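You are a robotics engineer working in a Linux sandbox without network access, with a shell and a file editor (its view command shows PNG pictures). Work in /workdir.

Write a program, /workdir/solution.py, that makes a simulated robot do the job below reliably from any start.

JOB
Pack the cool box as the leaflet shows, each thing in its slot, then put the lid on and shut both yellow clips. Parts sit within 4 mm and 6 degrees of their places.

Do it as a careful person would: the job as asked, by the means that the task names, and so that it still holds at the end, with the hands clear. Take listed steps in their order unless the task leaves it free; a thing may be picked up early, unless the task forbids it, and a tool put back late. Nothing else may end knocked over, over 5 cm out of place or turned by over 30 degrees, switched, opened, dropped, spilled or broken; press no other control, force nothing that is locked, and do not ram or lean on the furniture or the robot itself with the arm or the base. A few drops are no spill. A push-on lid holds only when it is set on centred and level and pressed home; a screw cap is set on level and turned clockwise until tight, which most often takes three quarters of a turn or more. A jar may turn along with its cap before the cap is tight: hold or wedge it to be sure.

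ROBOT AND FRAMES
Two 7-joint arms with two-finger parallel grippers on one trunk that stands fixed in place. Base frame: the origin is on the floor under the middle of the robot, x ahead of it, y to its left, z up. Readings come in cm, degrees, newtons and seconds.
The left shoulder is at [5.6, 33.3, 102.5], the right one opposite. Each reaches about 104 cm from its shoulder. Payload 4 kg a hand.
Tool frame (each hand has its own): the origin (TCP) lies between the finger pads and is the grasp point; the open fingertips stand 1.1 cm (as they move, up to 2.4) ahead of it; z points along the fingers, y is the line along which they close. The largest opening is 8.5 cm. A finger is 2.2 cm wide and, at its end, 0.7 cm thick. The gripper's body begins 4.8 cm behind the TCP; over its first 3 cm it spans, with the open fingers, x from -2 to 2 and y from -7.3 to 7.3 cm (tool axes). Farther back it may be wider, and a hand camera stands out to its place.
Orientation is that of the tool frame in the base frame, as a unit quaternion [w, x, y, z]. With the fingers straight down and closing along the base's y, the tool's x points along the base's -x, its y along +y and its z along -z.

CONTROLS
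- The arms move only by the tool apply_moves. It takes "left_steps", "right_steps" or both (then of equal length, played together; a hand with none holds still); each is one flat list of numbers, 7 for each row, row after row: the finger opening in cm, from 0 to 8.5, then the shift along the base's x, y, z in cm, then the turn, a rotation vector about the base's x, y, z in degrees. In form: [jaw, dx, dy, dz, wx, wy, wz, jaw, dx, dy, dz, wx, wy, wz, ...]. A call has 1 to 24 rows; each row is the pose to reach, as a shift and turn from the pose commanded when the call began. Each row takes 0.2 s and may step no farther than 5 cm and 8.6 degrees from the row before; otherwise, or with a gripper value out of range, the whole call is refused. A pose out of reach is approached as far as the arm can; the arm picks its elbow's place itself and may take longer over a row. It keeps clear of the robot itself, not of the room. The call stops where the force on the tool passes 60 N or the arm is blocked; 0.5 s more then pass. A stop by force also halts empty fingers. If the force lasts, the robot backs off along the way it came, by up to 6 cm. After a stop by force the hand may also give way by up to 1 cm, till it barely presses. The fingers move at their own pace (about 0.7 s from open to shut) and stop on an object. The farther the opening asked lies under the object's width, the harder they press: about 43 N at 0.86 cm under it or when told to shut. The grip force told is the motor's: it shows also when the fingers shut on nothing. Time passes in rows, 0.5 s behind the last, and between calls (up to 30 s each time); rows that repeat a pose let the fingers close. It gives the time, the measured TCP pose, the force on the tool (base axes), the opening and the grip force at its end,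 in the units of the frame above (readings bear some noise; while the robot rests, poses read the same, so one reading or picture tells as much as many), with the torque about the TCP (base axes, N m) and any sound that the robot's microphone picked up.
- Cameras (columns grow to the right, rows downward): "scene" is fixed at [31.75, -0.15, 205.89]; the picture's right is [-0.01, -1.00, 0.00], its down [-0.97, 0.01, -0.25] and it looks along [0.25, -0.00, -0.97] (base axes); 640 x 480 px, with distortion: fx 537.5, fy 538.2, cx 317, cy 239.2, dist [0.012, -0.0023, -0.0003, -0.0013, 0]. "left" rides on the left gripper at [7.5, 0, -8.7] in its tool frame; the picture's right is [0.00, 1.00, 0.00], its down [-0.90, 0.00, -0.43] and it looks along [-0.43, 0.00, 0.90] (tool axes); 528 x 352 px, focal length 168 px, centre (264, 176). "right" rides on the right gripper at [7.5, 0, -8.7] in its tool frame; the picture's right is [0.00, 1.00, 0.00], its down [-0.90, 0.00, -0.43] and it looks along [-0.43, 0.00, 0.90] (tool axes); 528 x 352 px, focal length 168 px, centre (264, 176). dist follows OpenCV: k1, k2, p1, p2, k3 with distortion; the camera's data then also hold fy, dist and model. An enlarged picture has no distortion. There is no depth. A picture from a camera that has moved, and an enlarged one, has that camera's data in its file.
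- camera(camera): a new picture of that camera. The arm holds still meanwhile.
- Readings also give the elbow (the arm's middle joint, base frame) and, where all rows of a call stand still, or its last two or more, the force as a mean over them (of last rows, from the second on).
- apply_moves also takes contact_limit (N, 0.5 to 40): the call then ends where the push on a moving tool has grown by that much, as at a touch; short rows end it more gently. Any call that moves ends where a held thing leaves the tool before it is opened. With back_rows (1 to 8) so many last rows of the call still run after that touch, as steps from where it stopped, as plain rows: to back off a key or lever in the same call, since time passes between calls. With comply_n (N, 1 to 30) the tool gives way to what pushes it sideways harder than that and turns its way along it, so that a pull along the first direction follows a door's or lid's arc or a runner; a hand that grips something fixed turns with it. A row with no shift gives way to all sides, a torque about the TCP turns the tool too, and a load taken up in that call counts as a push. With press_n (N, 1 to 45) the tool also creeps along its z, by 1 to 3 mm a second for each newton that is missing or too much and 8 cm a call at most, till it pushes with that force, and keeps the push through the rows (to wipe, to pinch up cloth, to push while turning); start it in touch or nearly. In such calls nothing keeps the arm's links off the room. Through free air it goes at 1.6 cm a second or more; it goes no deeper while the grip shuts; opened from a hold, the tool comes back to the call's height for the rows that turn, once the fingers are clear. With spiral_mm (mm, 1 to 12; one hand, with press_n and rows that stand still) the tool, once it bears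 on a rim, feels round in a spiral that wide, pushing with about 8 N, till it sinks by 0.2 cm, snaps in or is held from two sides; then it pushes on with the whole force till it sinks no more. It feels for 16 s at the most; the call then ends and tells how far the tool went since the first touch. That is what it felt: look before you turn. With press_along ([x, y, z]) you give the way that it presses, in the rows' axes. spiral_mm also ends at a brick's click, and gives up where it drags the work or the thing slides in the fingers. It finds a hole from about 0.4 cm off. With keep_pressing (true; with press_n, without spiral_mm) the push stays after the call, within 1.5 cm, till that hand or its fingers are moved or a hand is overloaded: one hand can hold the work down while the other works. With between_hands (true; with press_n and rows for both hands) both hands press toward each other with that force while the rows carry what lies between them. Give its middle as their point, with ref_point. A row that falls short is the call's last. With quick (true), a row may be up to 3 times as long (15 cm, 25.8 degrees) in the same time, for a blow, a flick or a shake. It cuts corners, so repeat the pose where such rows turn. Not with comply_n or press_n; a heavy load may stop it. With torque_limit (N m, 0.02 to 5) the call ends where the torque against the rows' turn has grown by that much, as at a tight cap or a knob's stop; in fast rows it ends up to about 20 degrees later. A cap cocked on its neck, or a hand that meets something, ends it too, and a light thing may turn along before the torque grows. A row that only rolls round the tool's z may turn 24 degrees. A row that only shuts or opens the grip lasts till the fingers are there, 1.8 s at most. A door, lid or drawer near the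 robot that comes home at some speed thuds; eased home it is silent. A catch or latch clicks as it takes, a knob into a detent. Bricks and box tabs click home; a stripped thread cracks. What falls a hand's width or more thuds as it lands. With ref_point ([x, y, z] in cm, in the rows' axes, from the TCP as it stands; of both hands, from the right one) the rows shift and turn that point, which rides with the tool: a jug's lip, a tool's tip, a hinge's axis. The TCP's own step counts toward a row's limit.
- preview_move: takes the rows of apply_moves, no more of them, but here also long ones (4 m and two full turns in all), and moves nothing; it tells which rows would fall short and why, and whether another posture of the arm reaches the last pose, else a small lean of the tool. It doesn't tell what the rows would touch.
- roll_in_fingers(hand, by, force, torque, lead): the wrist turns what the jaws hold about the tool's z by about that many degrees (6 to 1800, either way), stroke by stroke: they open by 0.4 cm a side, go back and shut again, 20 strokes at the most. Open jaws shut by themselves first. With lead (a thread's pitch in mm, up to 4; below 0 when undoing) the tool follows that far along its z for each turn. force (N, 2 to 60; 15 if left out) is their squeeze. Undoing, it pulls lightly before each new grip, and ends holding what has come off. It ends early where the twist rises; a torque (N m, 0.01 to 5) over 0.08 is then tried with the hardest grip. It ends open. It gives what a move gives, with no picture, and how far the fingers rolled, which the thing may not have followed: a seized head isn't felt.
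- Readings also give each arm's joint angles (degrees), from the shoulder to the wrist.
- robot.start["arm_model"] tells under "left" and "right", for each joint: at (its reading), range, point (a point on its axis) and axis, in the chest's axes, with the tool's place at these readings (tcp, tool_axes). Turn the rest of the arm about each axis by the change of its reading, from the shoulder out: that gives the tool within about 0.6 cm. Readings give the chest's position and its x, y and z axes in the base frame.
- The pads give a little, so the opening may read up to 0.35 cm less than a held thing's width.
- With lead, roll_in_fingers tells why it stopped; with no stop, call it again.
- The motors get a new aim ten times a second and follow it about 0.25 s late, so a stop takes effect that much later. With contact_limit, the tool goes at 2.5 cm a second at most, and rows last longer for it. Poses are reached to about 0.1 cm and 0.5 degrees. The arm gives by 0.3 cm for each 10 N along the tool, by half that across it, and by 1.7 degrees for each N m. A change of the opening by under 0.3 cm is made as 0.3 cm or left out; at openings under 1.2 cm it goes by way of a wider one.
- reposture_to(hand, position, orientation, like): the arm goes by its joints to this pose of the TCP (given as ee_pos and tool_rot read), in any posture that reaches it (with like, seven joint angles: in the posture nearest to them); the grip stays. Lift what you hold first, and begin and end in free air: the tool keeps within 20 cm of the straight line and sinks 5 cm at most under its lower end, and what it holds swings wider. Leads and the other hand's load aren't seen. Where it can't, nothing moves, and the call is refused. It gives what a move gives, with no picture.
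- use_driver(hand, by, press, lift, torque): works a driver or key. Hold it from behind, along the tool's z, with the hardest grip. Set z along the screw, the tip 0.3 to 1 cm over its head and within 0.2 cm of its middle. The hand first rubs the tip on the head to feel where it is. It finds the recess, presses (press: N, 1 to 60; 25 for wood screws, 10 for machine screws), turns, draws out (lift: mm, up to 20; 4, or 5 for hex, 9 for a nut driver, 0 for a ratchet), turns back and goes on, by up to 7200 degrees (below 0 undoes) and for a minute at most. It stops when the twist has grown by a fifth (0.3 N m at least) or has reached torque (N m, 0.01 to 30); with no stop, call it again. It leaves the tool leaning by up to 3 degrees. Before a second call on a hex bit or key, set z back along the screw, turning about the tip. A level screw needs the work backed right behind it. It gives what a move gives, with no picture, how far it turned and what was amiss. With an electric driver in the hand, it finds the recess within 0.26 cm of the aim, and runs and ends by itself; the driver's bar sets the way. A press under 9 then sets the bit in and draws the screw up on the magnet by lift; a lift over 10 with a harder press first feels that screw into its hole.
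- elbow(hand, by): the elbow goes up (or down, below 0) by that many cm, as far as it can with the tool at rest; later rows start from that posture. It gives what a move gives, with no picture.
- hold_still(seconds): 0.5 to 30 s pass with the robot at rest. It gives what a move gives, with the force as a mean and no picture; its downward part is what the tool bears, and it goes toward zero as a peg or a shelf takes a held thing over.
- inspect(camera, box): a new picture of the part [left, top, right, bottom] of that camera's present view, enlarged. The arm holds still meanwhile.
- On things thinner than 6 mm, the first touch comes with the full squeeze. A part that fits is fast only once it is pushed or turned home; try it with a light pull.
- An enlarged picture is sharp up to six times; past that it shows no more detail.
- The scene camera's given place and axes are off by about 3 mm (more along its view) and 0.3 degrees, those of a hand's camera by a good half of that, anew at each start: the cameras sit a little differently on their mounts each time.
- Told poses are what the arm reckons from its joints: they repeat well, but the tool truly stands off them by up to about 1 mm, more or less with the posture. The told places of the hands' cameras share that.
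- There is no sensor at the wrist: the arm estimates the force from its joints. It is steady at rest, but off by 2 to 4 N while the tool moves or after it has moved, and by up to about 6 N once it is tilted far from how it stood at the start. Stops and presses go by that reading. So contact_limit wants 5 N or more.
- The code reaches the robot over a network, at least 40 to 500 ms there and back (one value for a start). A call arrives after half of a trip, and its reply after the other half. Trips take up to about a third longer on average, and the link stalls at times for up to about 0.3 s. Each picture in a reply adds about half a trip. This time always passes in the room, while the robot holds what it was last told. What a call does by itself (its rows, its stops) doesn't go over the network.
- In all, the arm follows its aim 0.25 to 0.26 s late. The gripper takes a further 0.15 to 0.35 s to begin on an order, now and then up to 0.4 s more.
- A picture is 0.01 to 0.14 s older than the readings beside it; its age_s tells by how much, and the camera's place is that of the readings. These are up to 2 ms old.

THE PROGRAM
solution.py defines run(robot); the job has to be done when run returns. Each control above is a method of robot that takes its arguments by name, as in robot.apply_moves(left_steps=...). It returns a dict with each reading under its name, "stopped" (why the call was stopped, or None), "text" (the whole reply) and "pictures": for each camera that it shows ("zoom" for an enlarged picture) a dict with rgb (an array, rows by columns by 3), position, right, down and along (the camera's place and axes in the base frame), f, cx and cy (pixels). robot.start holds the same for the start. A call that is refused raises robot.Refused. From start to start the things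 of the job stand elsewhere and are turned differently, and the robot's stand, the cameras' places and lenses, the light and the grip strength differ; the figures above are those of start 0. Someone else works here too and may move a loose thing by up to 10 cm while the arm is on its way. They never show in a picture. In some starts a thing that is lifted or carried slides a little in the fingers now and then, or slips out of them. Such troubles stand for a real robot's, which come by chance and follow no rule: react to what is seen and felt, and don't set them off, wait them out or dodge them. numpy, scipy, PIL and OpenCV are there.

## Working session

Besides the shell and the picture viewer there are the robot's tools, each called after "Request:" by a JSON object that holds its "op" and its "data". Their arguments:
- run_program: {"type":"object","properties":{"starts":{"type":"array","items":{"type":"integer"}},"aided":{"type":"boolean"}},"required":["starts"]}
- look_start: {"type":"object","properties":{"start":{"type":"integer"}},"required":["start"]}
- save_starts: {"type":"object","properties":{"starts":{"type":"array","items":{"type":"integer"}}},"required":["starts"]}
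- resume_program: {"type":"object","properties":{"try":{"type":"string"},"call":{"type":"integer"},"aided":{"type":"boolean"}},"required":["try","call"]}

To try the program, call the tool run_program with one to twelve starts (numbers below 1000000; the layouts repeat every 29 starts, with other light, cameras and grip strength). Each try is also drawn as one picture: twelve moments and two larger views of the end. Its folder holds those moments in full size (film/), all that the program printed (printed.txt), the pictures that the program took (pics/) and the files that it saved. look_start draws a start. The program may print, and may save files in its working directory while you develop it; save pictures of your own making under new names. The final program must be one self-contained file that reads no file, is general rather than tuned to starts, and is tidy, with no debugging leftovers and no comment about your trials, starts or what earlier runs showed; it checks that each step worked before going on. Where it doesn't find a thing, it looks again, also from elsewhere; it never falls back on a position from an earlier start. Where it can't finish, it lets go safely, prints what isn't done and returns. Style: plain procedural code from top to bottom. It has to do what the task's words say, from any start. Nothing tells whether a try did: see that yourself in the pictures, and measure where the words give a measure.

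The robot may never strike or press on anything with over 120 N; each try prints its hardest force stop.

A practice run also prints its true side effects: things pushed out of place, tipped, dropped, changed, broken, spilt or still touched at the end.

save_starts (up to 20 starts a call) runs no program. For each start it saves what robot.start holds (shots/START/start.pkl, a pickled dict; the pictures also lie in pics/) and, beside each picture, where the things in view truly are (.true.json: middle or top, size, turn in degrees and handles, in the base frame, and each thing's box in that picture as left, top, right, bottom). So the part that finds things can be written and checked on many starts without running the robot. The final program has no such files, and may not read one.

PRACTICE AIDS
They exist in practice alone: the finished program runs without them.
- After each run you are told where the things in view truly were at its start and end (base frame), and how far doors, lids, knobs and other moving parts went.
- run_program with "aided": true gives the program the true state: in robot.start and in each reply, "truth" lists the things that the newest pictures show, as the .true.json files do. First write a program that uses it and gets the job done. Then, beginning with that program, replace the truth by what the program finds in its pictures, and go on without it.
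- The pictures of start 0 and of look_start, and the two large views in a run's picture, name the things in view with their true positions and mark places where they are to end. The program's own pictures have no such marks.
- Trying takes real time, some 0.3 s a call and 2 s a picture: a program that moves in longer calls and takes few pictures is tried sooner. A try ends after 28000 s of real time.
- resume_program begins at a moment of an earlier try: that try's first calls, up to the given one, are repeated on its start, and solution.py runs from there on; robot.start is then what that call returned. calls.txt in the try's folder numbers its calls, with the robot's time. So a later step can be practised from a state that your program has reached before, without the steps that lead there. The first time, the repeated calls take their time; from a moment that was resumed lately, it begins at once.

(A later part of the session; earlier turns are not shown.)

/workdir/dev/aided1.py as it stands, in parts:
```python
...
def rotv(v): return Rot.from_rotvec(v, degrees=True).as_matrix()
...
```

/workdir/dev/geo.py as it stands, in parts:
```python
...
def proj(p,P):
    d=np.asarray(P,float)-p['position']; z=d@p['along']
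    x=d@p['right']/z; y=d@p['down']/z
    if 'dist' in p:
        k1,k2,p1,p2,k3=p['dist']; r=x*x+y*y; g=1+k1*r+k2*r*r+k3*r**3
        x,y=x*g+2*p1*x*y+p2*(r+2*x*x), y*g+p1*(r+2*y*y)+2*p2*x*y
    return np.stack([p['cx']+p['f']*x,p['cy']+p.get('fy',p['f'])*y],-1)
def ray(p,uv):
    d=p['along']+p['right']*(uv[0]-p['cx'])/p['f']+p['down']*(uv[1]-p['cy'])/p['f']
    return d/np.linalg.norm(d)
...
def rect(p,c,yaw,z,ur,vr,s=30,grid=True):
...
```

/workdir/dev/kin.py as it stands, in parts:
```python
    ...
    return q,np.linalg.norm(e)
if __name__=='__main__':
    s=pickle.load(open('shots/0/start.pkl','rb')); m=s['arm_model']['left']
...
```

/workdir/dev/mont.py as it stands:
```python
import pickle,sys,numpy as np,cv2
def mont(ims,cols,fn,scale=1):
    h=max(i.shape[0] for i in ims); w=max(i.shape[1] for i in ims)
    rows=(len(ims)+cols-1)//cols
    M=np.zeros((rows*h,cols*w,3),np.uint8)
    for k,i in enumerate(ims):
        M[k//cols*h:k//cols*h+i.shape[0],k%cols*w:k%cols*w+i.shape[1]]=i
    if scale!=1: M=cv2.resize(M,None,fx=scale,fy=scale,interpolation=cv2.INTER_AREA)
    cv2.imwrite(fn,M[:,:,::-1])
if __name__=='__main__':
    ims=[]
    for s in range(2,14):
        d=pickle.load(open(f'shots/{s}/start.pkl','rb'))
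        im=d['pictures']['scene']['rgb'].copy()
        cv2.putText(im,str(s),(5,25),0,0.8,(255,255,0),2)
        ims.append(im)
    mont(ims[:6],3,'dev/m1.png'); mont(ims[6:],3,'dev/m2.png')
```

Request:
{"op": "run_program", "data": {"starts": [4,2,12], "aided": true}}

```text
start 4: the program ran to its end; ended at 82 s after 65 calls; force stops 0; side effects: none; picture: runs/010_start4/film.png
truly, at the start (base frame, cm): cool box middle [67.7, -4.8, 81.0], turned -90.0 degrees; ice pack middle [78.7, 20.1, 79.5], turned -85.0 degrees; ice pack middle [77.3, 46.9, 79.5], turned -106.0 degrees; ice pack middle [63.2, 26.4, 79.5], turned 7.0 degrees; tortelloni pack middle [76.9, 29.6, 79.5], turned -92.0 degrees; tortelloni pack middle [76.1, 38.2, 79.5], turned -87.0 degrees; basil pesto jar middle [56.3, 16.4, 78.0], turned -101.0 degrees; tomato pesto jar middle [53.0, 25.1, 78.0], turned -85.0 degrees; basil pesto jar middle [55.1, 39.8, 78.0], turned -90.0 degrees; temperature logger middle [60.4, 41.7, 78.4], turned 173.0 degrees; cool box lid middle [68.1, -38.4, 77.2], turned 9.0 degrees; cool box right clip middle [67.6, -22.9, 84.6], turned to 115.0 degrees (shut 0.0, open 115.0); cool box left clip middle [67.9, 13.4, 84.6], turned to 115.0 degrees (shut 0.0, open 115.0)
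truly, at the end (base frame, cm): cool box middle [67.7, -4.8, 81.0], turned -90.0 degrees; ice pack middle [78.7, 20.1, 79.5], turned -85.0 degrees; ice pack middle [77.3, 46.9, 79.5], turned -106.0 degrees; ice pack middle [63.2, 26.4, 79.5], turned 7.0 degrees; tortelloni pack middle [76.9, 29.6, 79.5], turned -92.0 degrees; tortelloni pack middle [76.1, 38.2, 79.5], turned -87.0 degrees; basil pesto jar middle [56.3, 16.4, 78.0], turned -101.0 degrees; tomato pesto jar middle [53.0, 25.1, 78.0], turned -85.0 degrees; basil pesto jar middle [55.1, 39.8, 78.0], turned -90.0 degrees; temperature logger middle [60.4, 41.7, 78.4], turned 173.0 degrees; cool box lid middle [68.1, -38.4, 77.2], turned 9.0 degrees; cool box left clip middle [67.9, 13.4, 84.6], turned to 115.0 degrees (shut 0.0, open 115.0); cool box right clip middle [67.6, -22.9, 84.6], turned to 115.0 degrees (shut 0.0, open 115.0)
truly, parts that move: cool box right clip turns from 0 (shut) to 115 (open) degrees: 115 at the start, 115 to 115 on the way, 115 at the end; cool box left clip turns from 0 (shut) to 115 (open) degrees: 115 at the start, 115 to 115 on the way, 115 at the end
5, 112] [-10.  -7.  15. 103.  -7.  66.  27.] 0.0
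   6.3 [39.96, -44.97, 111.98] [-9.0, -7.7, 15.7, 103.2, -6.9, 65.9, 26.8] [2.5, 0.0, -0.1] 8.5 None []
jump left [38, 52, 112] [-15.  -7.  17. 102.  -3.  65.  14.] 0.0
   14.3 [38.0, 51.99, 111.98] [-16.9, -6.6, 15.9, 102.2, -2.9, 64.8, 13.7] [-1.3, -0.2, -0.4] 8.5 None []
   19.8 [67.67, -4.77, 104.03] [39.8, 40.0, -1.9, 59.8, 28.7, 55.8, -52.1] [-3.0, -1.2, 2.5] 8.5 None []
   21.9 [61.65, -0.76, 100.14] [35.1, 35.0, -5.6, 71.5, 22.8, 55.3, -49.2] [-0.9, -1.0, 0.4] 8.5 None []
   24.8 [69.72, -4.75, 98.91] [10.3, 40.3, -28.8, 81.4, 25.8, 18.8, -6.6] [-1.6, -0.2, 1.7] 8.5 None []
   27.3 [64.66, 3.12, 103.94] [-3.5, 48.2, -54.0, 55.1, 21.5, 71.4, 39.0] [-1.7, -0.8, -0.7] 8.5 None []
   31.4 [59.73, -8.78, 100.08] [73.4, 47.6, 32.9, 68.3, 28.8, 55.7, -87.3] [-1.3, -1.5, 0.3] 8.5 None []
   34.3 [67.74, -10.73, 97.91] [61.1, 42.0, 30.7, 88.9, 46.4, 2.9, -72.1] [-2.4, -0.1, 2.5] 8.5 None []
   37.6 [59.66, 3.09, 110.1] [26.6, 31.8, -7.6, 55.5, 7.2, 78.0, -13.1] [-2.0, -1.4, 0.9] 8.5 None []
   42.0 [68.67, 6.03, 90.99] [37.2, 39.9, 10.7, 86.4, 24.3, 25.5, -50.3] [-2.8, -2.6, 0.2] 8.5 None []
   43.6 [68.61, 0.67, 90.92] [42.5, 43.4, 11.9, 79.5, 23.6, 30.8, -53.4] [-1.1, -2.0, 1.0] 8.5 None []
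   45.2 [68.6, -4.74, 91.0] [46.0, 47.3, 11.8, 71.1, 22.5, 36.7, -55.1] [-1.1, -0.8, -0.7] 8.5 None []
   46.7 [68.57, -10.26, 91.0] [48.8, 52.1, 11.3, 60.6, 21.1, 43.6, -55.9] [-1.5, -0.7, 0.0] 8.5 None []
   48.1 [68.57, -15.72, 91.07] [51.1, 58.4, 11.1, 46.8, 19.7, 52.3, -56.5] [-1.4, -1.0, 0.8] 8.5 None []
   51.0 [55.67, -4.83, 90.96] [62.2, 37.3, 20.2, 93.4, 27.4, 29.4, -69.8] [-3.1, -3.1, 0.5] 8.5 None []
   53.5 [74.13, 5.72, 91.0] [32.2, 45.5, 7.3, 74.3, 21.5, 31.0, -44.1] [-1.0, -0.9, -0.5] 8.5 None []
   55.0 [74.1, 0.02, 90.95] [36.7, 49.3, 7.2, 66.4, 22.7, 37.0, -48.8] [-1.5, -0.8, 0.7] 8.5 None []
   56.6 [74.15, -6.88, 91.06] [41.0, 55.0, 7.1, 54.0, 21.5, 44.9, -50.0] [-1.3, -2.6, 0.1] 8.5 None []
   67.1 [67.75, -4.82, 104.07] [30.9, 31.9, -2.8, 74.2, 27.5, 47.0, -47.2] [2.2, -2.0, 1.7] 8.5 None []
   69.9 [61.69, -8.7, 100.0] [25.3, 28.4, -6.7, 83.3, 21.0, 48.4, -41.6] [2.3, -1.8, 1.7] 8.5 None []
   72.8 [69.65, -4.81, 98.98] [-5.9, 38.0, -37.2, 89.7, 20.1, 15.7, 6.2] [1.5, -2.9, 1.5] 8.5 None []
   75.5 [64.68, -12.76, 104.02] [-17.2, 47.4, -60.2, 61.1, 21.7, 72.0, 45.8] [-3.3, -2.3, 2.6] 8.5 None []
   79.6 [59.83, -0.9, 100.02] [76.8, 36.0, 43.2, 95.2, 31.9, 30.0, -80.4] [2.3, -2.4, 3.0] 8.5 None []

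start 2: the program ran to its end; ended at 71 s after 65 calls; force stops 0; side effects: none; picture: runs/010_start2/film.png
truly, at the start (base frame, cm): cool box middle [65.0, -1.2, 81.0], turned -86.0 degrees; ice pack middle [80.0, 22.9, 79.5], turned -93.0 degrees; ice pack middle [72.1, 47.7, 79.5], turned -92.0 degrees; ice pack middle [61.9, 29.8, 79.5], turned 0.0 degrees; tortelloni pack middle [81.5, 29.3, 79.5], turned -87.0 degrees; tortelloni pack middle [75.4, 38.0, 79.5], turned -85.0 degrees; basil pesto jar middle [52.8, 21.8, 78.0], turned -92.0 degrees; tomato pesto jar middle [54.4, 29.0, 78.0], turned -82.0 degrees; basil pesto jar middle [54.6, 37.7, 78.0], turned -96.0 degrees; temperature logger middle [60.5, 43.1, 78.4], turned 166.0 degrees; cool box lid middle [67.4, -34.2, 77.2], turned -4.0 degrees; cool box right clip middle [66.2, -19.3, 84.6], turned to 115.0 degrees (shut 0.0, open 115.0); cool box left clip middle [63.9, 16.9, 84.6], turned to 115.0 degrees (shut 0.0, open 115.0)
truly, at the end (base frame, cm): cool box middle [65.0, -1.2, 81.0], turned -86.0 degrees; ice pack middle [80.0, 22.9, 79.5], turned -93.0 degrees; ice pack middle [72.1, 47.7, 79.5], turned -92.0 degrees; ice pack middle [61.9, 29.8, 79.5], turned 0.0 degrees; tortelloni pack middle [81.5, 29.3, 79.5], turned -87.0 degrees; tortelloni pack middle [75.4, 38.0, 79.5], turned -85.0 degrees; basil pesto jar middle [52.8, 21.8, 78.0], turned -92.0 degrees; tomato pesto jar middle [54.4, 29.0, 78.0], turned -82.0 degrees; basil pesto jar middle [54.6, 37.7, 78.0], turned -96.0 degrees; temperature logger middle [60.5, 43.1, 78.4], turned 166.0 degrees; cool box lid middle [67.4, -34.2, 77.2], turned -4.0 degrees; cool box right clip middle [66.2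, -19.3, 84.6], turned to 115.0 degrees (shut 0.0, open 115.0); cool box left clip middle [63.9, 16.9, 84.6], turned to 115.0 degrees (shut 0.0, open 115.0)
truly, parts that move: cool box right clip turns from 0 (shut) to 115 (open) degrees: 115 at the start, 115 to 115 on the way, 115 at the end; cool box left clip turns from 0 (shut) to 115 (open) degrees: 115 at the start, 115 to 115 on the way, 115 at the end
5. 103.  -7.  66.  27.] 0.0
   6.5 [39.99, -45.02, 112.06] [-5.7, -7.7, 18.3, 102.9, -6.1, 66.2, 25.9] [-0.5, -2.1, -0.5] 8.53 None []
jump left [38, 52, 112] [-15.  -7.  17. 102.  -3.  65.  14.] 0.0
   13.8 [38.01, 51.95, 112.01] [-13.7, -6.8, 18.5, 102.3, -2.2, 64.7, 13.0] [0.2, 1.4, -1.3] 8.53 None []
   19.4 [64.94, -1.29, 104.04] [40.2, 34.7, -0.9, 69.4, 30.9, 53.6, -58.3] [-1.3, 1.0, 0.4] 8.53 None []
   21.4 [58.79, 2.41, 99.99] [35.3, 30.4, -4.8, 79.7, 23.9, 53.4, -54.5] [-1.6, 0.6, 0.4] 8.53 None []
   23.4 [67.05, -1.05, 99.0] [10.4, 34.2, -24.7, 91.4, 29.2, 13.2, -15.4] [-0.2, 0.3, 0.1] 8.53 None []
   25.3 [61.41, 6.55, 103.95] [-12.5, 43.4, -59.2, 68.5, 22.4, 64.9, 33.7] [-2.3, 1.6, -0.1] 8.53 None []
   28.8 [57.34, -5.8, 100.08] [72.3, 43.6, 26.8, 74.0, 35.7, 58.6, -95.0] [0.0, -1.1, -2.0] 8.53 None []
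   30.6 [65.34, -7.22, 97.93] [69.6, 41.1, 41.9, 96.5, 66.1, -0.1, -98.0] [-1.8, -0.3, 0.0] 8.53 None []
   34.0 [56.6, 6.36, 109.96] [15.6, 27.3, -24.5, 65.3, 16.5, 75.6, -22.5] [-2.8, 0.6, -1.9] 8.53 None []
   37.7 [65.17, 9.65, 91.06] [30.8, 35.3, 0.5, 95.2, 45.1, 26.8, -71.2] [0.9, 1.0, -2.0] 8.53 None []
   38.7 [65.57, 4.3, 90.99] [35.5, 38.8, 0.0, 88.1, 43.2, 32.3, -72.4] [-0.8, 0.9, -1.5] 8.53 None []
   40.5 [65.82, -1.07, 91.11] [38.5, 42.7, -2.4, 80.0, 42.7, 38.6, -73.5] [-0.8, 1.1, -1.7] 8.53 None []
   41.5 [66.28, -6.53, 90.88] [42.1, 47.8, -3.1, 69.7, 40.6, 44.9, -72.6] [-1.2, 0.8, -1.1] 8.53 None []
   42.5 [66.56, -12.05, 91.06] [45.5, 53.4, -3.7, 57.4, 38.6, 52.1, -70.8] [-0.4, 0.5, -1.1] 8.53 None []
   44.9 [53.04, -2.02, 91.0] [52.7, 33.6, 2.8, 98.6, 48.6, 36.2, -91.9] [-0.1, 0.2, -0.7] 8.53 None []
   47.5 [70.59, 9.56, 90.91] [25.6, 40.6, -3.5, 84.8, 41.9, 30.3, -63.8] [-1.1, -1.8, 0.1] 8.53 None []
   49.3 [71.15, 4.23, 91.09] [29.3, 44.2, -5.3, 77.1, 41.9, 36.5, -65.7] [-2.1, 1.6, -2.5] 8.53 None []
   50.5 [71.46, -2.99, 90.93] [35.2, 50.0, -5.5, 65.3, 39.9, 44.3, -65.9] [-1.5, 3.0, -0.1] 8.53 None []
   59.9 [64.96, -1.11, 104.08] [33.3, 30.6, -5.2, 76.7, 29.4, 45.9, -48.5] [0.4, -3.2, 2.6] 8.53 None []
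   61.9 [59.29, -5.52, 99.99] [27.7, 27.4, -8.7, 85.2, 22.6, 47.6, -43.3] [0.2, -2.8, 2.6] 8.53 None []
   63.9 [67.12, -1.05, 99.02] [-3.4, 37.7, -38.7, 90.7, 22.3, 16.0, 4.9] [-0.7, -4.1, 2.3] 8.53 None []
   65.9 [62.51, -9.48, 103.95] [-14.8, 46.6, -60.6, 63.4, 21.4, 71.0, 45.7] [-0.8, -1.5, 2.1] 8.53 None []
   69.3 [56.74, 2.31, 100.0] [80.8, 34.7, 41.8, 97.1, 35.7, 30.0, -83.6] [-0.1, -2.4, -0.3] 8.53 None []

start 12: the program ran to its end; ended at 70 s after 65 calls; force stops 0; side effects: none; picture: runs/010_start12/film.png
truly, at the start (base frame, cm): cool box middle [71.1, -1.3, 81.0], turned -92.0 degrees; ice pack middle [75.6, 20.8, 79.5], turned -91.0 degrees; ice pack middle [75.8, 45.3, 79.5], turned -86.0 degrees; ice pack middle [62.2, 29.2, 79.5], turned 0.0 degrees; tortelloni pack middle [76.7, 28.3, 79.5], turned -91.0 degrees; tortelloni pack middle [74.2, 37.9, 79.5], turned -86.0 degrees; basil pesto jar middle [54.6, 20.6, 78.0], turned -82.0 degrees; tomato pesto jar middle [54.1, 29.6, 78.0], turned -72.0 degrees; basil pesto jar middle [54.6, 40.7, 78.0], turned -85.0 degrees; temperature logger middle [64.4, 45.0, 78.4], turned 179.0 degrees; cool box lid middle [70.7, -41.9, 77.2], turned 15.0 degrees; cool box right clip middle [70.5, -19.4, 84.6], turned to 115.0 degrees (shut 0.0, open 115.0); cool box left clip middle [71.7, 16.8, 84.6], turned to 115.0 degrees (shut 0.0, open 115.0)
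truly, at the end (base frame, cm): cool box middle [71.1, -1.3, 81.0], turned -92.0 degrees; ice pack middle [75.6, 20.8, 79.5], turned -91.0 degrees; ice pack middle [75.8, 45.3, 79.5], turned -86.0 degrees; ice pack middle [62.2, 29.2, 79.5], turned 0.0 degrees; tortelloni pack middle [76.7, 28.3, 79.5], turned -91.0 degrees; tortelloni pack middle [74.2, 37.9, 79.5], turned -86.0 degrees; basil pesto jar middle [54.6, 20.6, 78.0], turned -82.0 degrees; tomato pesto jar middle [54.1, 29.6, 78.0], turned -72.0 degrees; basil pesto jar middle [54.6, 40.7, 78.0], turned -85.0 degrees; temperature logger middle [64.4, 45.0, 78.4], turned 179.0 degrees; cool box lid middle [70.7, -41.9, 77.2], turned 15.0 degrees; cool box left clip middle [71.7, 16.8, 84.6], turned to 115.0 degrees (shut 0.0, open 115.0); cool box right clip middle [70.5, -19.4, 84.6], turned to 115.0 degrees (shut 0.0, open 115.0); leaflet middle [102.6, -28.3, 87.3], turned -83.0 degrees
truly, parts that move: cool box right clip turns from 0 (shut) to 115 (open) degrees: 115 at the start, 115 to 115 on the way, 115 at the end; cool box left clip turns from 0 (shut) to 115 (open) degrees: 115 at the start, 115 to 115 on the way, 115 at the end
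t [40, -45, 112] [-10.  -7.  15. 103.  -7.  66.  27.] 0.0
   6.2 [39.98, -45.01, 112.02] [-8.7, -7.5, 15.9, 102.9, -6.6, 66.3, 26.4] [-1.0, 1.3, 1.2] 8.52 None []
jump left [38, 52, 112] [-15.  -7.  17. 102.  -3.  65.  13.] 0.0
   14.2 [38.0, 51.95, 112.05] [-18.0, -6.6, 14.8, 102.2, -3.0, 64.8, 13.7] [-0.3, 1.1, 0.3] 8.52 None []
   20.5 [71.14, -1.32, 104.1] [34.0, 40.3, -2.9, 59.2, 25.8, 53.0, -44.5] [-2.8, 1.8, 0.1] 8.52 None []
   22.5 [65.18, 2.75, 99.89] [29.2, 36.4, -6.5, 69.3, 20.5, 54.7, -40.4] [-1.9, 0.9, -0.7] 8.52 None []
   24.4 [73.17, -1.4, 99.11] [2.8, 43.9, -34.4, 76.8, 20.5, 22.0, 6.0] [-2.1, -0.5, 0.5] 8.52 None []
   26.3 [68.38, 6.82, 103.88] [-3.8, 52.0, -51.9, 45.5, 20.1, 77.6, 47.7] [0.8, -0.7, 0.0] 8.52 None []
   29.8 [62.92, -5.04, 99.97] [73.1, 46.8, 40.5, 73.7, 22.7, 46.8, -79.6] [-2.3, 0.6, 0.4] 8.52 None []
   31.9 [70.88, -7.28, 98.03] [52.3, 41.0, 25.7, 89.1, 37.5, -1.4, -56.6] [-1.9, 0.5, -0.1] 8.52 None []
   34.2 [63.42, 6.95, 110.01] [20.8, 34.7, -8.1, 50.6, 5.4, 80.1, -5.0] [-0.2, -0.2, 0.7] 8.52 None []
   37.2 [72.36, 9.49, 91.0] [29.7, 41.3, 7.9, 83.3, 19.6, 24.4, -39.1] [-1.4, -1.6, 0.9] 8.52 None []
   39.0 [72.22, 4.13, 90.97] [35.3, 44.0, 9.5, 77.7, 19.3, 28.6, -42.5] [-1.0, 1.9, 0.5] 8.52 None []
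   40.0 [71.99, -1.28, 91.09] [40.2, 47.4, 10.8, 70.5, 18.7, 33.9, -45.7] [-0.8, 1.6, 1.2] 8.52 None []
   41.0 [71.79, -6.69, 90.87] [44.3, 51.9, 11.6, 61.3, 17.9, 40.4, -48.6] [-1.0, 1.2, 0.0] 8.52 None []
   42.1 [71.55, -12.26, 91.01] [47.2, 57.1, 11.5, 49.8, 17.1, 47.7, -49.6] [-1.1, 1.0, 0.2] 8.52 None []
   43.7 [59.0, -0.88, 91.13] [56.5, 36.2, 20.9, 95.5, 24.0, 24.1, -60.0] [1.3, 0.9, 1.3] 8.52 None []
   45.5 [77.94, 8.9, 90.98] [25.2, 47.8, 4.1, 69.4, 17.3, 31.4, -33.7] [-1.8, -0.2, -0.5] 8.52 None []
   46.6 [77.67, 3.36, 90.95] [31.1, 50.7, 6.3, 63.4, 17.3, 35.7, -38.0] [-1.6, 1.4, 0.6] 8.52 None []
   47.8 [77.4, -3.63, 90.91] [36.7, 55.8, 7.6, 52.4, 16.8, 43.1, -41.5] [-1.1, 1.2, 0.8] 8.52 None []
   58.6 [71.1, -1.19, 103.97] [33.5, 39.3, -1.9, 61.3, 26.9, 53.4, -47.9] [-2.1, 0.4, 2.0] 8.52 None []
   60.7 [65.09, -5.06, 99.92] [28.6, 34.9, -5.4, 72.2, 21.3, 53.6, -44.3] [-0.5, -0.9, 5.4] 8.52 None []
   62.7 [73.04, -1.4, 99.04] [1.7, 41.6, -32.6, 80.4, 22.0, 20.0, 1.5] [2.2, 2.7, 4.0] 8.52 None []
   64.6 [67.87, -9.18, 103.99] [-8.5, 50.1, -54.9, 51.5, 22.0, 74.4, 43.4] [0.5, 2.4, 2.1] 8.52 None []
   67.8 [63.2, 3.04, 99.99] [73.2, 42.4, 41.2, 83.2, 25.9, 35.8, -76.6] [-1.3, 2.9, 3.4] 8.52 None []
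```

```bash
cd /workdir; python3 - <<'E'
import sys,glob; sys.path.insert(0,'/workdir/dev')
from geo import *
fs=sorted(glob.glob('runs/010_start2/*close.pkl'))+sorted(glob.glob('runs/010_start2/*fingers.pkl'))+sorted(glob.glob('runs/010_start2/*mid.pkl'))[:1]
mont([pickle.load(open(f,'rb'))['rgb'] for f in fs],3,'dev/m1.png')
E
```

```text
(no output)
```

View /workdir/dev/m1.png

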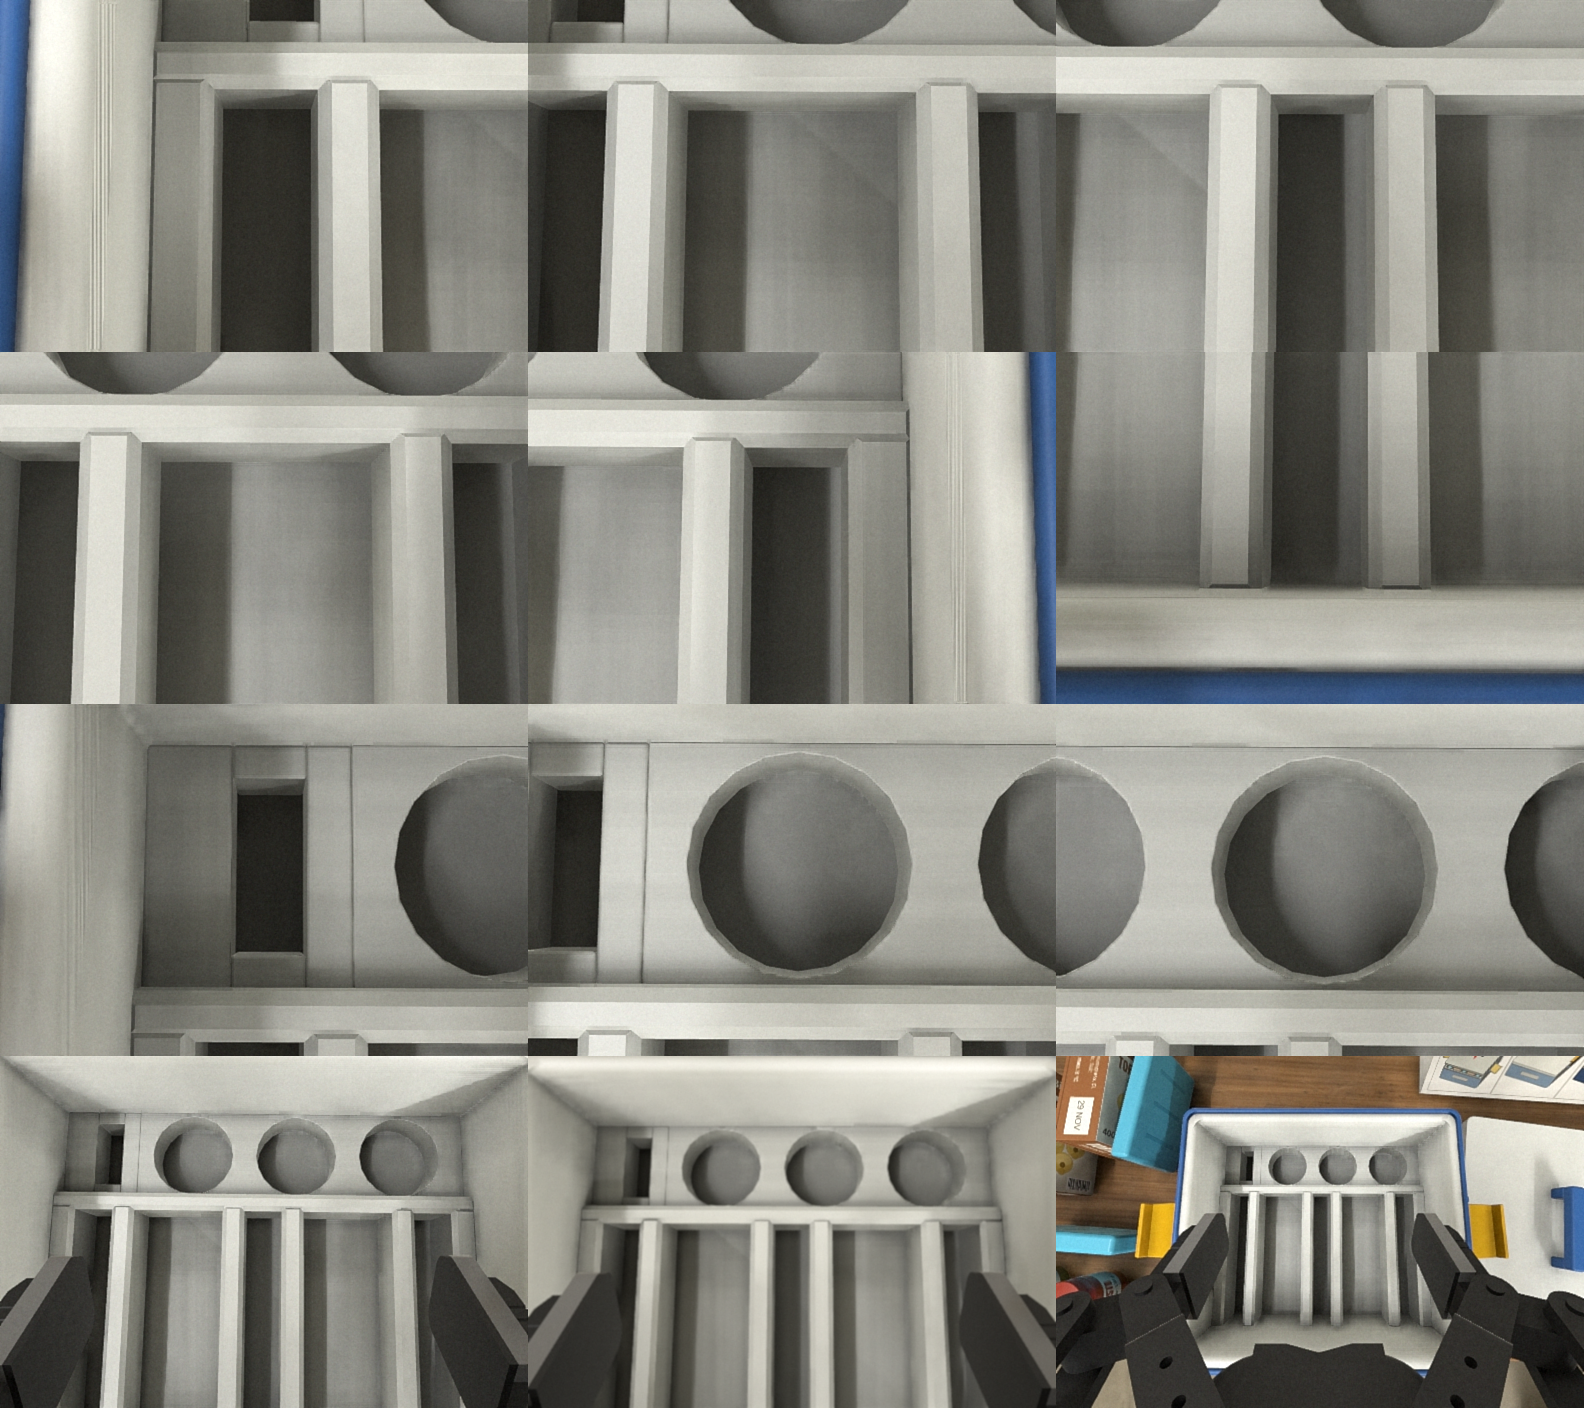

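```bash
cd /workdir; cat > dev/bundle.py <<'E'
import sys,glob; sys.path.insert(0,'/workdir/dev')
from geo import *
from scipy.optimize import least_squares
from scipy.ndimage import map_coordinates
CP=np.array([7.5,0,-8.7]); a_=np.radians(25.43)
CA=np.array([[0,1,0],[-np.cos(a_),0,-np.sin(a_)],[-np.sin(a_),0,np.cos(a_)]])
def load(run,tag):
    return [pickle.load(open(f,'rb')) for f in sorted(glob.glob(f'/workdir/runs/{run}/*_{tag}.pkl'))]
def fix(p,d):
    """d: shift (tool axes) and turn of the camera"""
    A=np.array([p['right'],p['down'],p['along']]); Rt=A.T@CA
    A2=(Rt@rotv(d[3:6])@CA.T).T
    q=dict(p); q['position']=p['position']+Rt@d[:3]; q['right'],q['down'],q['along']=A2
    return q
def edges(img,uv,n,t,rng,minc=8):
    s=np.arange(-rng-1,rng+1.01,0.5); k=np.array([-2,-1,0,1,2.])
    X=uv[:,None,None]+n[:,None,None]*s[None,:,None,None]+t[:,None,None]*k[None,None,:,None]
    pr=map_coordinates(img,[X[...,1],X[...,0]],order=1,mode='nearest').mean(2)
    g=(pr[:,4:]-pr[:,:-4]); s=s[2:-2]
    i=np.clip(g.argmax(1),1,g.shape[1]-2); r=np.arange(len(i))
    a,b,c=g[r,i-1],g[r,i],g[r,i+1]
    off=s[i]+0.25*(a-c)/np.minimum(a-2*b+c,-1e-6)
    h,w=img.shape
    ok=(b>minc)&(b>=a)&(b>=c)&(uv[:,0]>4)&(uv[:,0]<w-4)&(uv[:,1]>4)&(uv[:,1]<h-4)
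    return off,ok
def rim(b,g,cam):
    a,c,r=g[:3]; R=rotv([0,0,b[2]])
    P=[];T=[];N=[]
    for s in(1,-1):
        for t in np.linspace(-12.5,12.5,40): P.append([s*(a-r),t,88-r]);T.append([0,1,0]);N.append([s,0,0])
        for t in np.linspace(-10.5,10.5,34): P.append([t,s*(c-r),88-r]);T.append([1,0,0]);N.append([0,s,0])
    P=np.array(P)@R.T+[b[0],b[1],0];T=np.array(T)@R.T;N=np.array(N)@R.T
    m=np.cross(T,P-cam); m/=np.linalg.norm(m,axis=1)[:,None]; m*=np.sign((m*N).sum(1))[:,None]
    return P+r*m,T,m
def measure(p,b,g,rng):
    P,T,N=rim(b,g,p['position']); uv=proj(p,P); t=proj(p,P+.01*T)-uv; t/=np.linalg.norm(t,axis=1)[:,None]
    n=t[:,::-1]*[1,-1]; n*=np.sign(((proj(p,P+.01*N)-uv)*n).sum(1))[:,None]
    rgb=p['rgb'].astype(np.float32)
    off,ok=edges(-rgb[...,0],uv,n,t,rng)
    X=uv+n*off[:,None]
    k=0.3*p['f']/((P-p['position'])@p['along'])[:,None]
    col=lambda Y: np.stack([map_coordinates(rgb[...,c],[Y[:,1],Y[:,0]],order=1) for c in range(3)],1)
    o,i=col(X+n*k),col(X-n*k)
    ok&=(o[:,2]>1.3*o[:,0]+5)&(i[:,0]>1.5*o[:,0])&((P-p['position'])@p['along']>3)
    return X,n,ok
if __name__=='__main__':
    runs=['010_start4','010_start2','010_start12']; V=[]
    x=[12.5,14.4,0.3]
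    for ri,r in enumerate(runs):
        ps=load(r,'mid')+load(r,'full')
        t=[t for t in load(r,'scene')[0]['truth'] if t['name']=='cool box'][0]
        x+=t['centre'][:2]+[t['yaw']+90]+[0]*12
        V+=[(ri,int(p['hand']=='right'),p) for p in ps]
    x=np.array(x,float); x0=x.copy()
    get=lambda x,ri,h:(x[3+15*ri:6+15*ri],x[6+15*ri+6*h:12+15*ri+6*h])
    for it,rng in enumerate([7,4,3,2]):
        M=[measure(fix(p,get(x,ri,h)[1]),get(x,ri,h)[0],x[:3],rng) for ri,h,p in V]
        def res(x,split=False):
            o=[]
            for (ri,h,p),(X,n,ok) in zip(V,M):
                b,d=get(x,ri,h); q=fix(p,d); P=rim(b,x[:3],q['position'])[0]
                o.append((((proj(q,P)-X)*n).sum(1)*((P-q['position'])@q['along'])/q['f']*10)[ok])
            if split: return o
            return np.concatenate(o+[np.concatenate([get(x,ri,h)[1] for ri in range(3) for h in range(2)])*1.0])
        x=least_squares(res,x,loss='soft_l1',f_scale=0.5,max_nfev=8).x
    np.set_printoptions(precision=3,suppress=True,linewidth=200)
    print(x[:3])
    for ri in range(3): print(x0[3+15*ri:6+15*ri],get(x,ri,0)[0],get(x,ri,0)[1],get(x,ri,1)[1])
    print([f'{len(o)}:{np.sqrt(np.median(o**2))*1.48:.2f}' for o in res(x,True)])
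    pickle.dump(x,open('/workdir/dev/bundle.pkl','wb'))
E
time python3 dev/bundle.py
```

```text
[12.6   14.506  0.399]
[67.7 -4.8  0. ] [67.718 -4.761 -0.519] [-0.166  0.056  0.286 -0.022 -0.018 -0.083] [-0.245  0.379  0.321 -0.022 -0.084 -0.074]
[65.  -1.2  4. ] [64.969 -1.219  3.58 ] [-0.096  0.175 -0.265  0.046 -0.155  0.166] [0.026 0.266 0.019 0.055 0.297 0.097]
[71.1 -1.3 -2. ] [71.21  -1.371 -1.828] [-0.009  0.116 -0.021  0.11  -0.2    0.23 ] [ 0.024  0.005  0.009  0.209  0.015 -0.022]
['95:0.38', '130:0.47', '67:0.19', '139:0.14', '118:0.63', '65:0.16', '148:0.16', '93:0.38', '131:0.57', '67:0.35', '140:0.46', '123:0.14', '95:0.36', '131:0.20', '76:0.38', '141:0.48', '122:0.28', '65:0.39', '148:0.27', '92:0.50', '130:0.22', '75:0.57', '141:0.56', '125:0.16', '79:0.35', '130:0.38', '67:0.81', '139:0.23', '116:0.79', '64:0.29', '148:0.35', '88:0.88', '132:0.81', '69:0.16', '140:0.54', '123:0.51', '80:0.14', '130:0.20', '77:0.89', '137:0.89', '114:0.34', '65:0.27', '148:0.38', '83:0.73', '131:0.44', '69:0.24', '137:0.69', '77:0.74', '85:0.15', '131:0.18', '66:0.24', '140:0.51', '120:0.19', '66:0.46', '148:0.39', '89:0.33', '131:0.51', '70:0.25', '139:0.28', '123:0.24', '86:0.57', '132:0.18', '75:0.43', '141:0.33', '114:0.37', '66:0.70', '146:0.63', '90:0.26', '131:0.16', '77:0.17', '139:0.39', '125:0.46']
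real	0m17.444s
user	0m19.311s
sys	0m0.160s
```

```bash
cd /workdir; python3 - <<'E'
s=open('dev/bundle.py').read()
s=s.replace("x=np.array(x,float); x0=x.copy()","x=np.array(x+[0,0,0],float); x0=x.copy()")
s=s.replace("(((proj(q,P)-X)*n).sum(1)*","((((proj(q,P)+x[-3:-1]-X)*n).sum(1)+x[-1])*")
s=s.replace("print(x[:3])","print(x[:3],x[-3:])")
open('dev/bundle.py','w').write(s)
E
python3 dev/bundle.py
```

```text
[12.616 14.523  0.346] [-0.656 -0.497 -0.186]
[67.7 -4.8  0. ] [67.719 -4.76  -0.507] [-0.092 -0.007  0.29   0.021 -0.019 -0.088] [-0.181  0.317  0.324  0.014 -0.077 -0.077]
[65.  -1.2  4. ] [64.99  -1.234  3.621] [-0.014  0.101 -0.251  0.064 -0.143  0.126] [0.056 0.218 0.013 0.108 0.421 0.058]
[71.1 -1.3 -2. ] [71.211 -1.371 -1.813] [ 0.062  0.056 -0.013  0.152 -0.198  0.226] [ 0.097 -0.069  0.012  0.228  0.015 -0.035]
['94:0.25', '131:0.16', '67:0.41', '139:0.47', '117:0.50', '65:0.30', '148:0.15', '94:0.46', '130:0.31', '67:0.43', '140:0.33', '123:0.17', '96:0.28', '131:0.25', '76:0.23', '141:0.25', '122:0.40', '65:0.23', '148:0.22', '93:0.31', '131:0.33', '73:0.49', '141:0.52', '125:0.21', '79:0.20', '129:0.24', '67:0.79', '138:0.16', '117:0.44', '64:0.21', '148:0.28', '89:0.73', '132:0.34', '67:0.28', '80:0.17', '123:0.60', '79:0.24', '129:0.24', '77:0.44', '137:0.24', '114:0.32', '65:0.21', '148:0.34', '83:0.53', '131:0.43', '66:0.22', '137:0.76', '78:0.79', '85:0.18', '131:0.34', '66:0.28', '141:0.26', '120:0.26', '65:0.57', '148:0.19', '89:0.22', '131:0.25', '69:0.09', '139:0.26', '123:0.36', '84:0.37', '131:0.24', '75:0.35', '141:0.68', '113:0.33', '65:0.73', '145:0.37', '90:0.28', '131:0.21', '76:0.21', '139:0.27', '125:0.41']
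```

```bash
cd /workdir; sed -i "s/return np.stack(\[p\['cx'\]+p\['f'\]\*x,p\['cy'\]+p.get('fy',p\['f'\])\*y\],-1)/return np.stack([p['cx']-.5+p['f']*x,p['cy']-.5+p.get('fy',p['f'])*y],-1)/; s/(uv\[0\]-p\['cx'\])/(uv[0]+.5-p['cx'])/; s/(uv\[1\]-p\['cy'\])/(uv[1]+.5-p['cy'])/" dev/geo.py
cat > dev/inner.py <<'E'
from bundle import *
x=pickle.load(open('/workdir/dev/bundle.pkl','rb'))
runs=['010_start4','010_start2','010_start12']
get=lambda ri,h:(x[3+15*ri:6+15*ri],x[6+15*ri+6*h:12+15*ri+6*h])
V=[]
for ri,r in enumerate(runs):
    for tag in('close','mid','fingers'):
        for p in load(r,tag):
            b,d=get(ri,int(p['hand']=='right')); V.append((tag,b,fix(p,d),p['rgb'].astype(np.float32).mean(2)))
def fitedge(name,f,x0,sign,rngs=(.25,.15,.1),tags=('close','mid','fingers')):
    y=np.array(x0,float)
    for rg in rngs:
        M=[]
        for tag,b,p,g in V:
            if tag not in tags: continue
            P,T,N=f(y); R=rotv([0,0,b[2]]); P=P@R.T+[b[0],b[1],0]; T=T@R.T; N=N@R.T
            uv=proj(p,P); t=proj(p,P+.01*T)-uv; t/=np.linalg.norm(t,axis=1)[:,None]
            n=t[:,::-1]*[1,-1]; n*=np.sign(((proj(p,P+.01*N)-uv)*n).sum(1))[:,None]
            sc=p['f']/((P-p['position'])@p['along']).mean()
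            off,ok=edges(sign*g,uv,n,t,max(1.5,round(2*rg*sc)/2),5)
            ok&=map_coordinates(g,[uv[:,1],uv[:,0]],order=1)>60
            M.append((b,p,uv+n*off[:,None],n,ok,sc))
        def res(y):
            return np.concatenate([(((proj(p,f(y)[0]@rotv([0,0,b[2]]).T+[b[0],b[1],0])-X)*n).sum(1)/sc*10)[ok] for b,p,X,n,ok,sc in M])
        y=least_squares(res,y,loss='cauchy',f_scale=0.4).x
    r=res(y); print(name,y.round(2),len(r),(np.median(abs(r))*1.48).round(2)); return y
def hole(y):
    a=np.linspace(0,2*np.pi,40,endpoint=False); N=np.stack([np.cos(a),np.sin(a),0*a],1)
    return N*y[2]+[y[0],y[1],y[3]],N[:,[1,0,2]]*[-1,1,0],N
if __name__=='__main__':
    for v in(4.85,-2.15,-9.15): fitedge('hole',hole,[8.55,v,2.7,78.8],1)
    ims=[]
    for ri in (1,2):
      for k in (0,2,4,6,5,7):
        tag,b,p,g=[v for v in V if v[0]=='close'][9*ri+k]
        u,v=[(2,10.9),(2,5.4),(2,0),(2,-5.4),(2,-10.9),(-11,0),(7.5,10.5),(7.5,4.85)][k]; u=round(u+1.5); v=round(v)
        ims.append(rect(p,b,b[2],79.8 if k<6 else 78.8,(u-3,u+3),(v-4,v+4),64))
    mont(ims,3,'/workdir/dev/m1.png')
E
cd dev; python3 inner.py
```

```text
hole [ 8.68  4.81  2.66 78.7 ] 1747 0.42
hole [ 8.67 -2.2   2.65 78.74] 1754 0.42
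hole [ 8.66 -9.2   2.64 78.71] 1508 0.42
```

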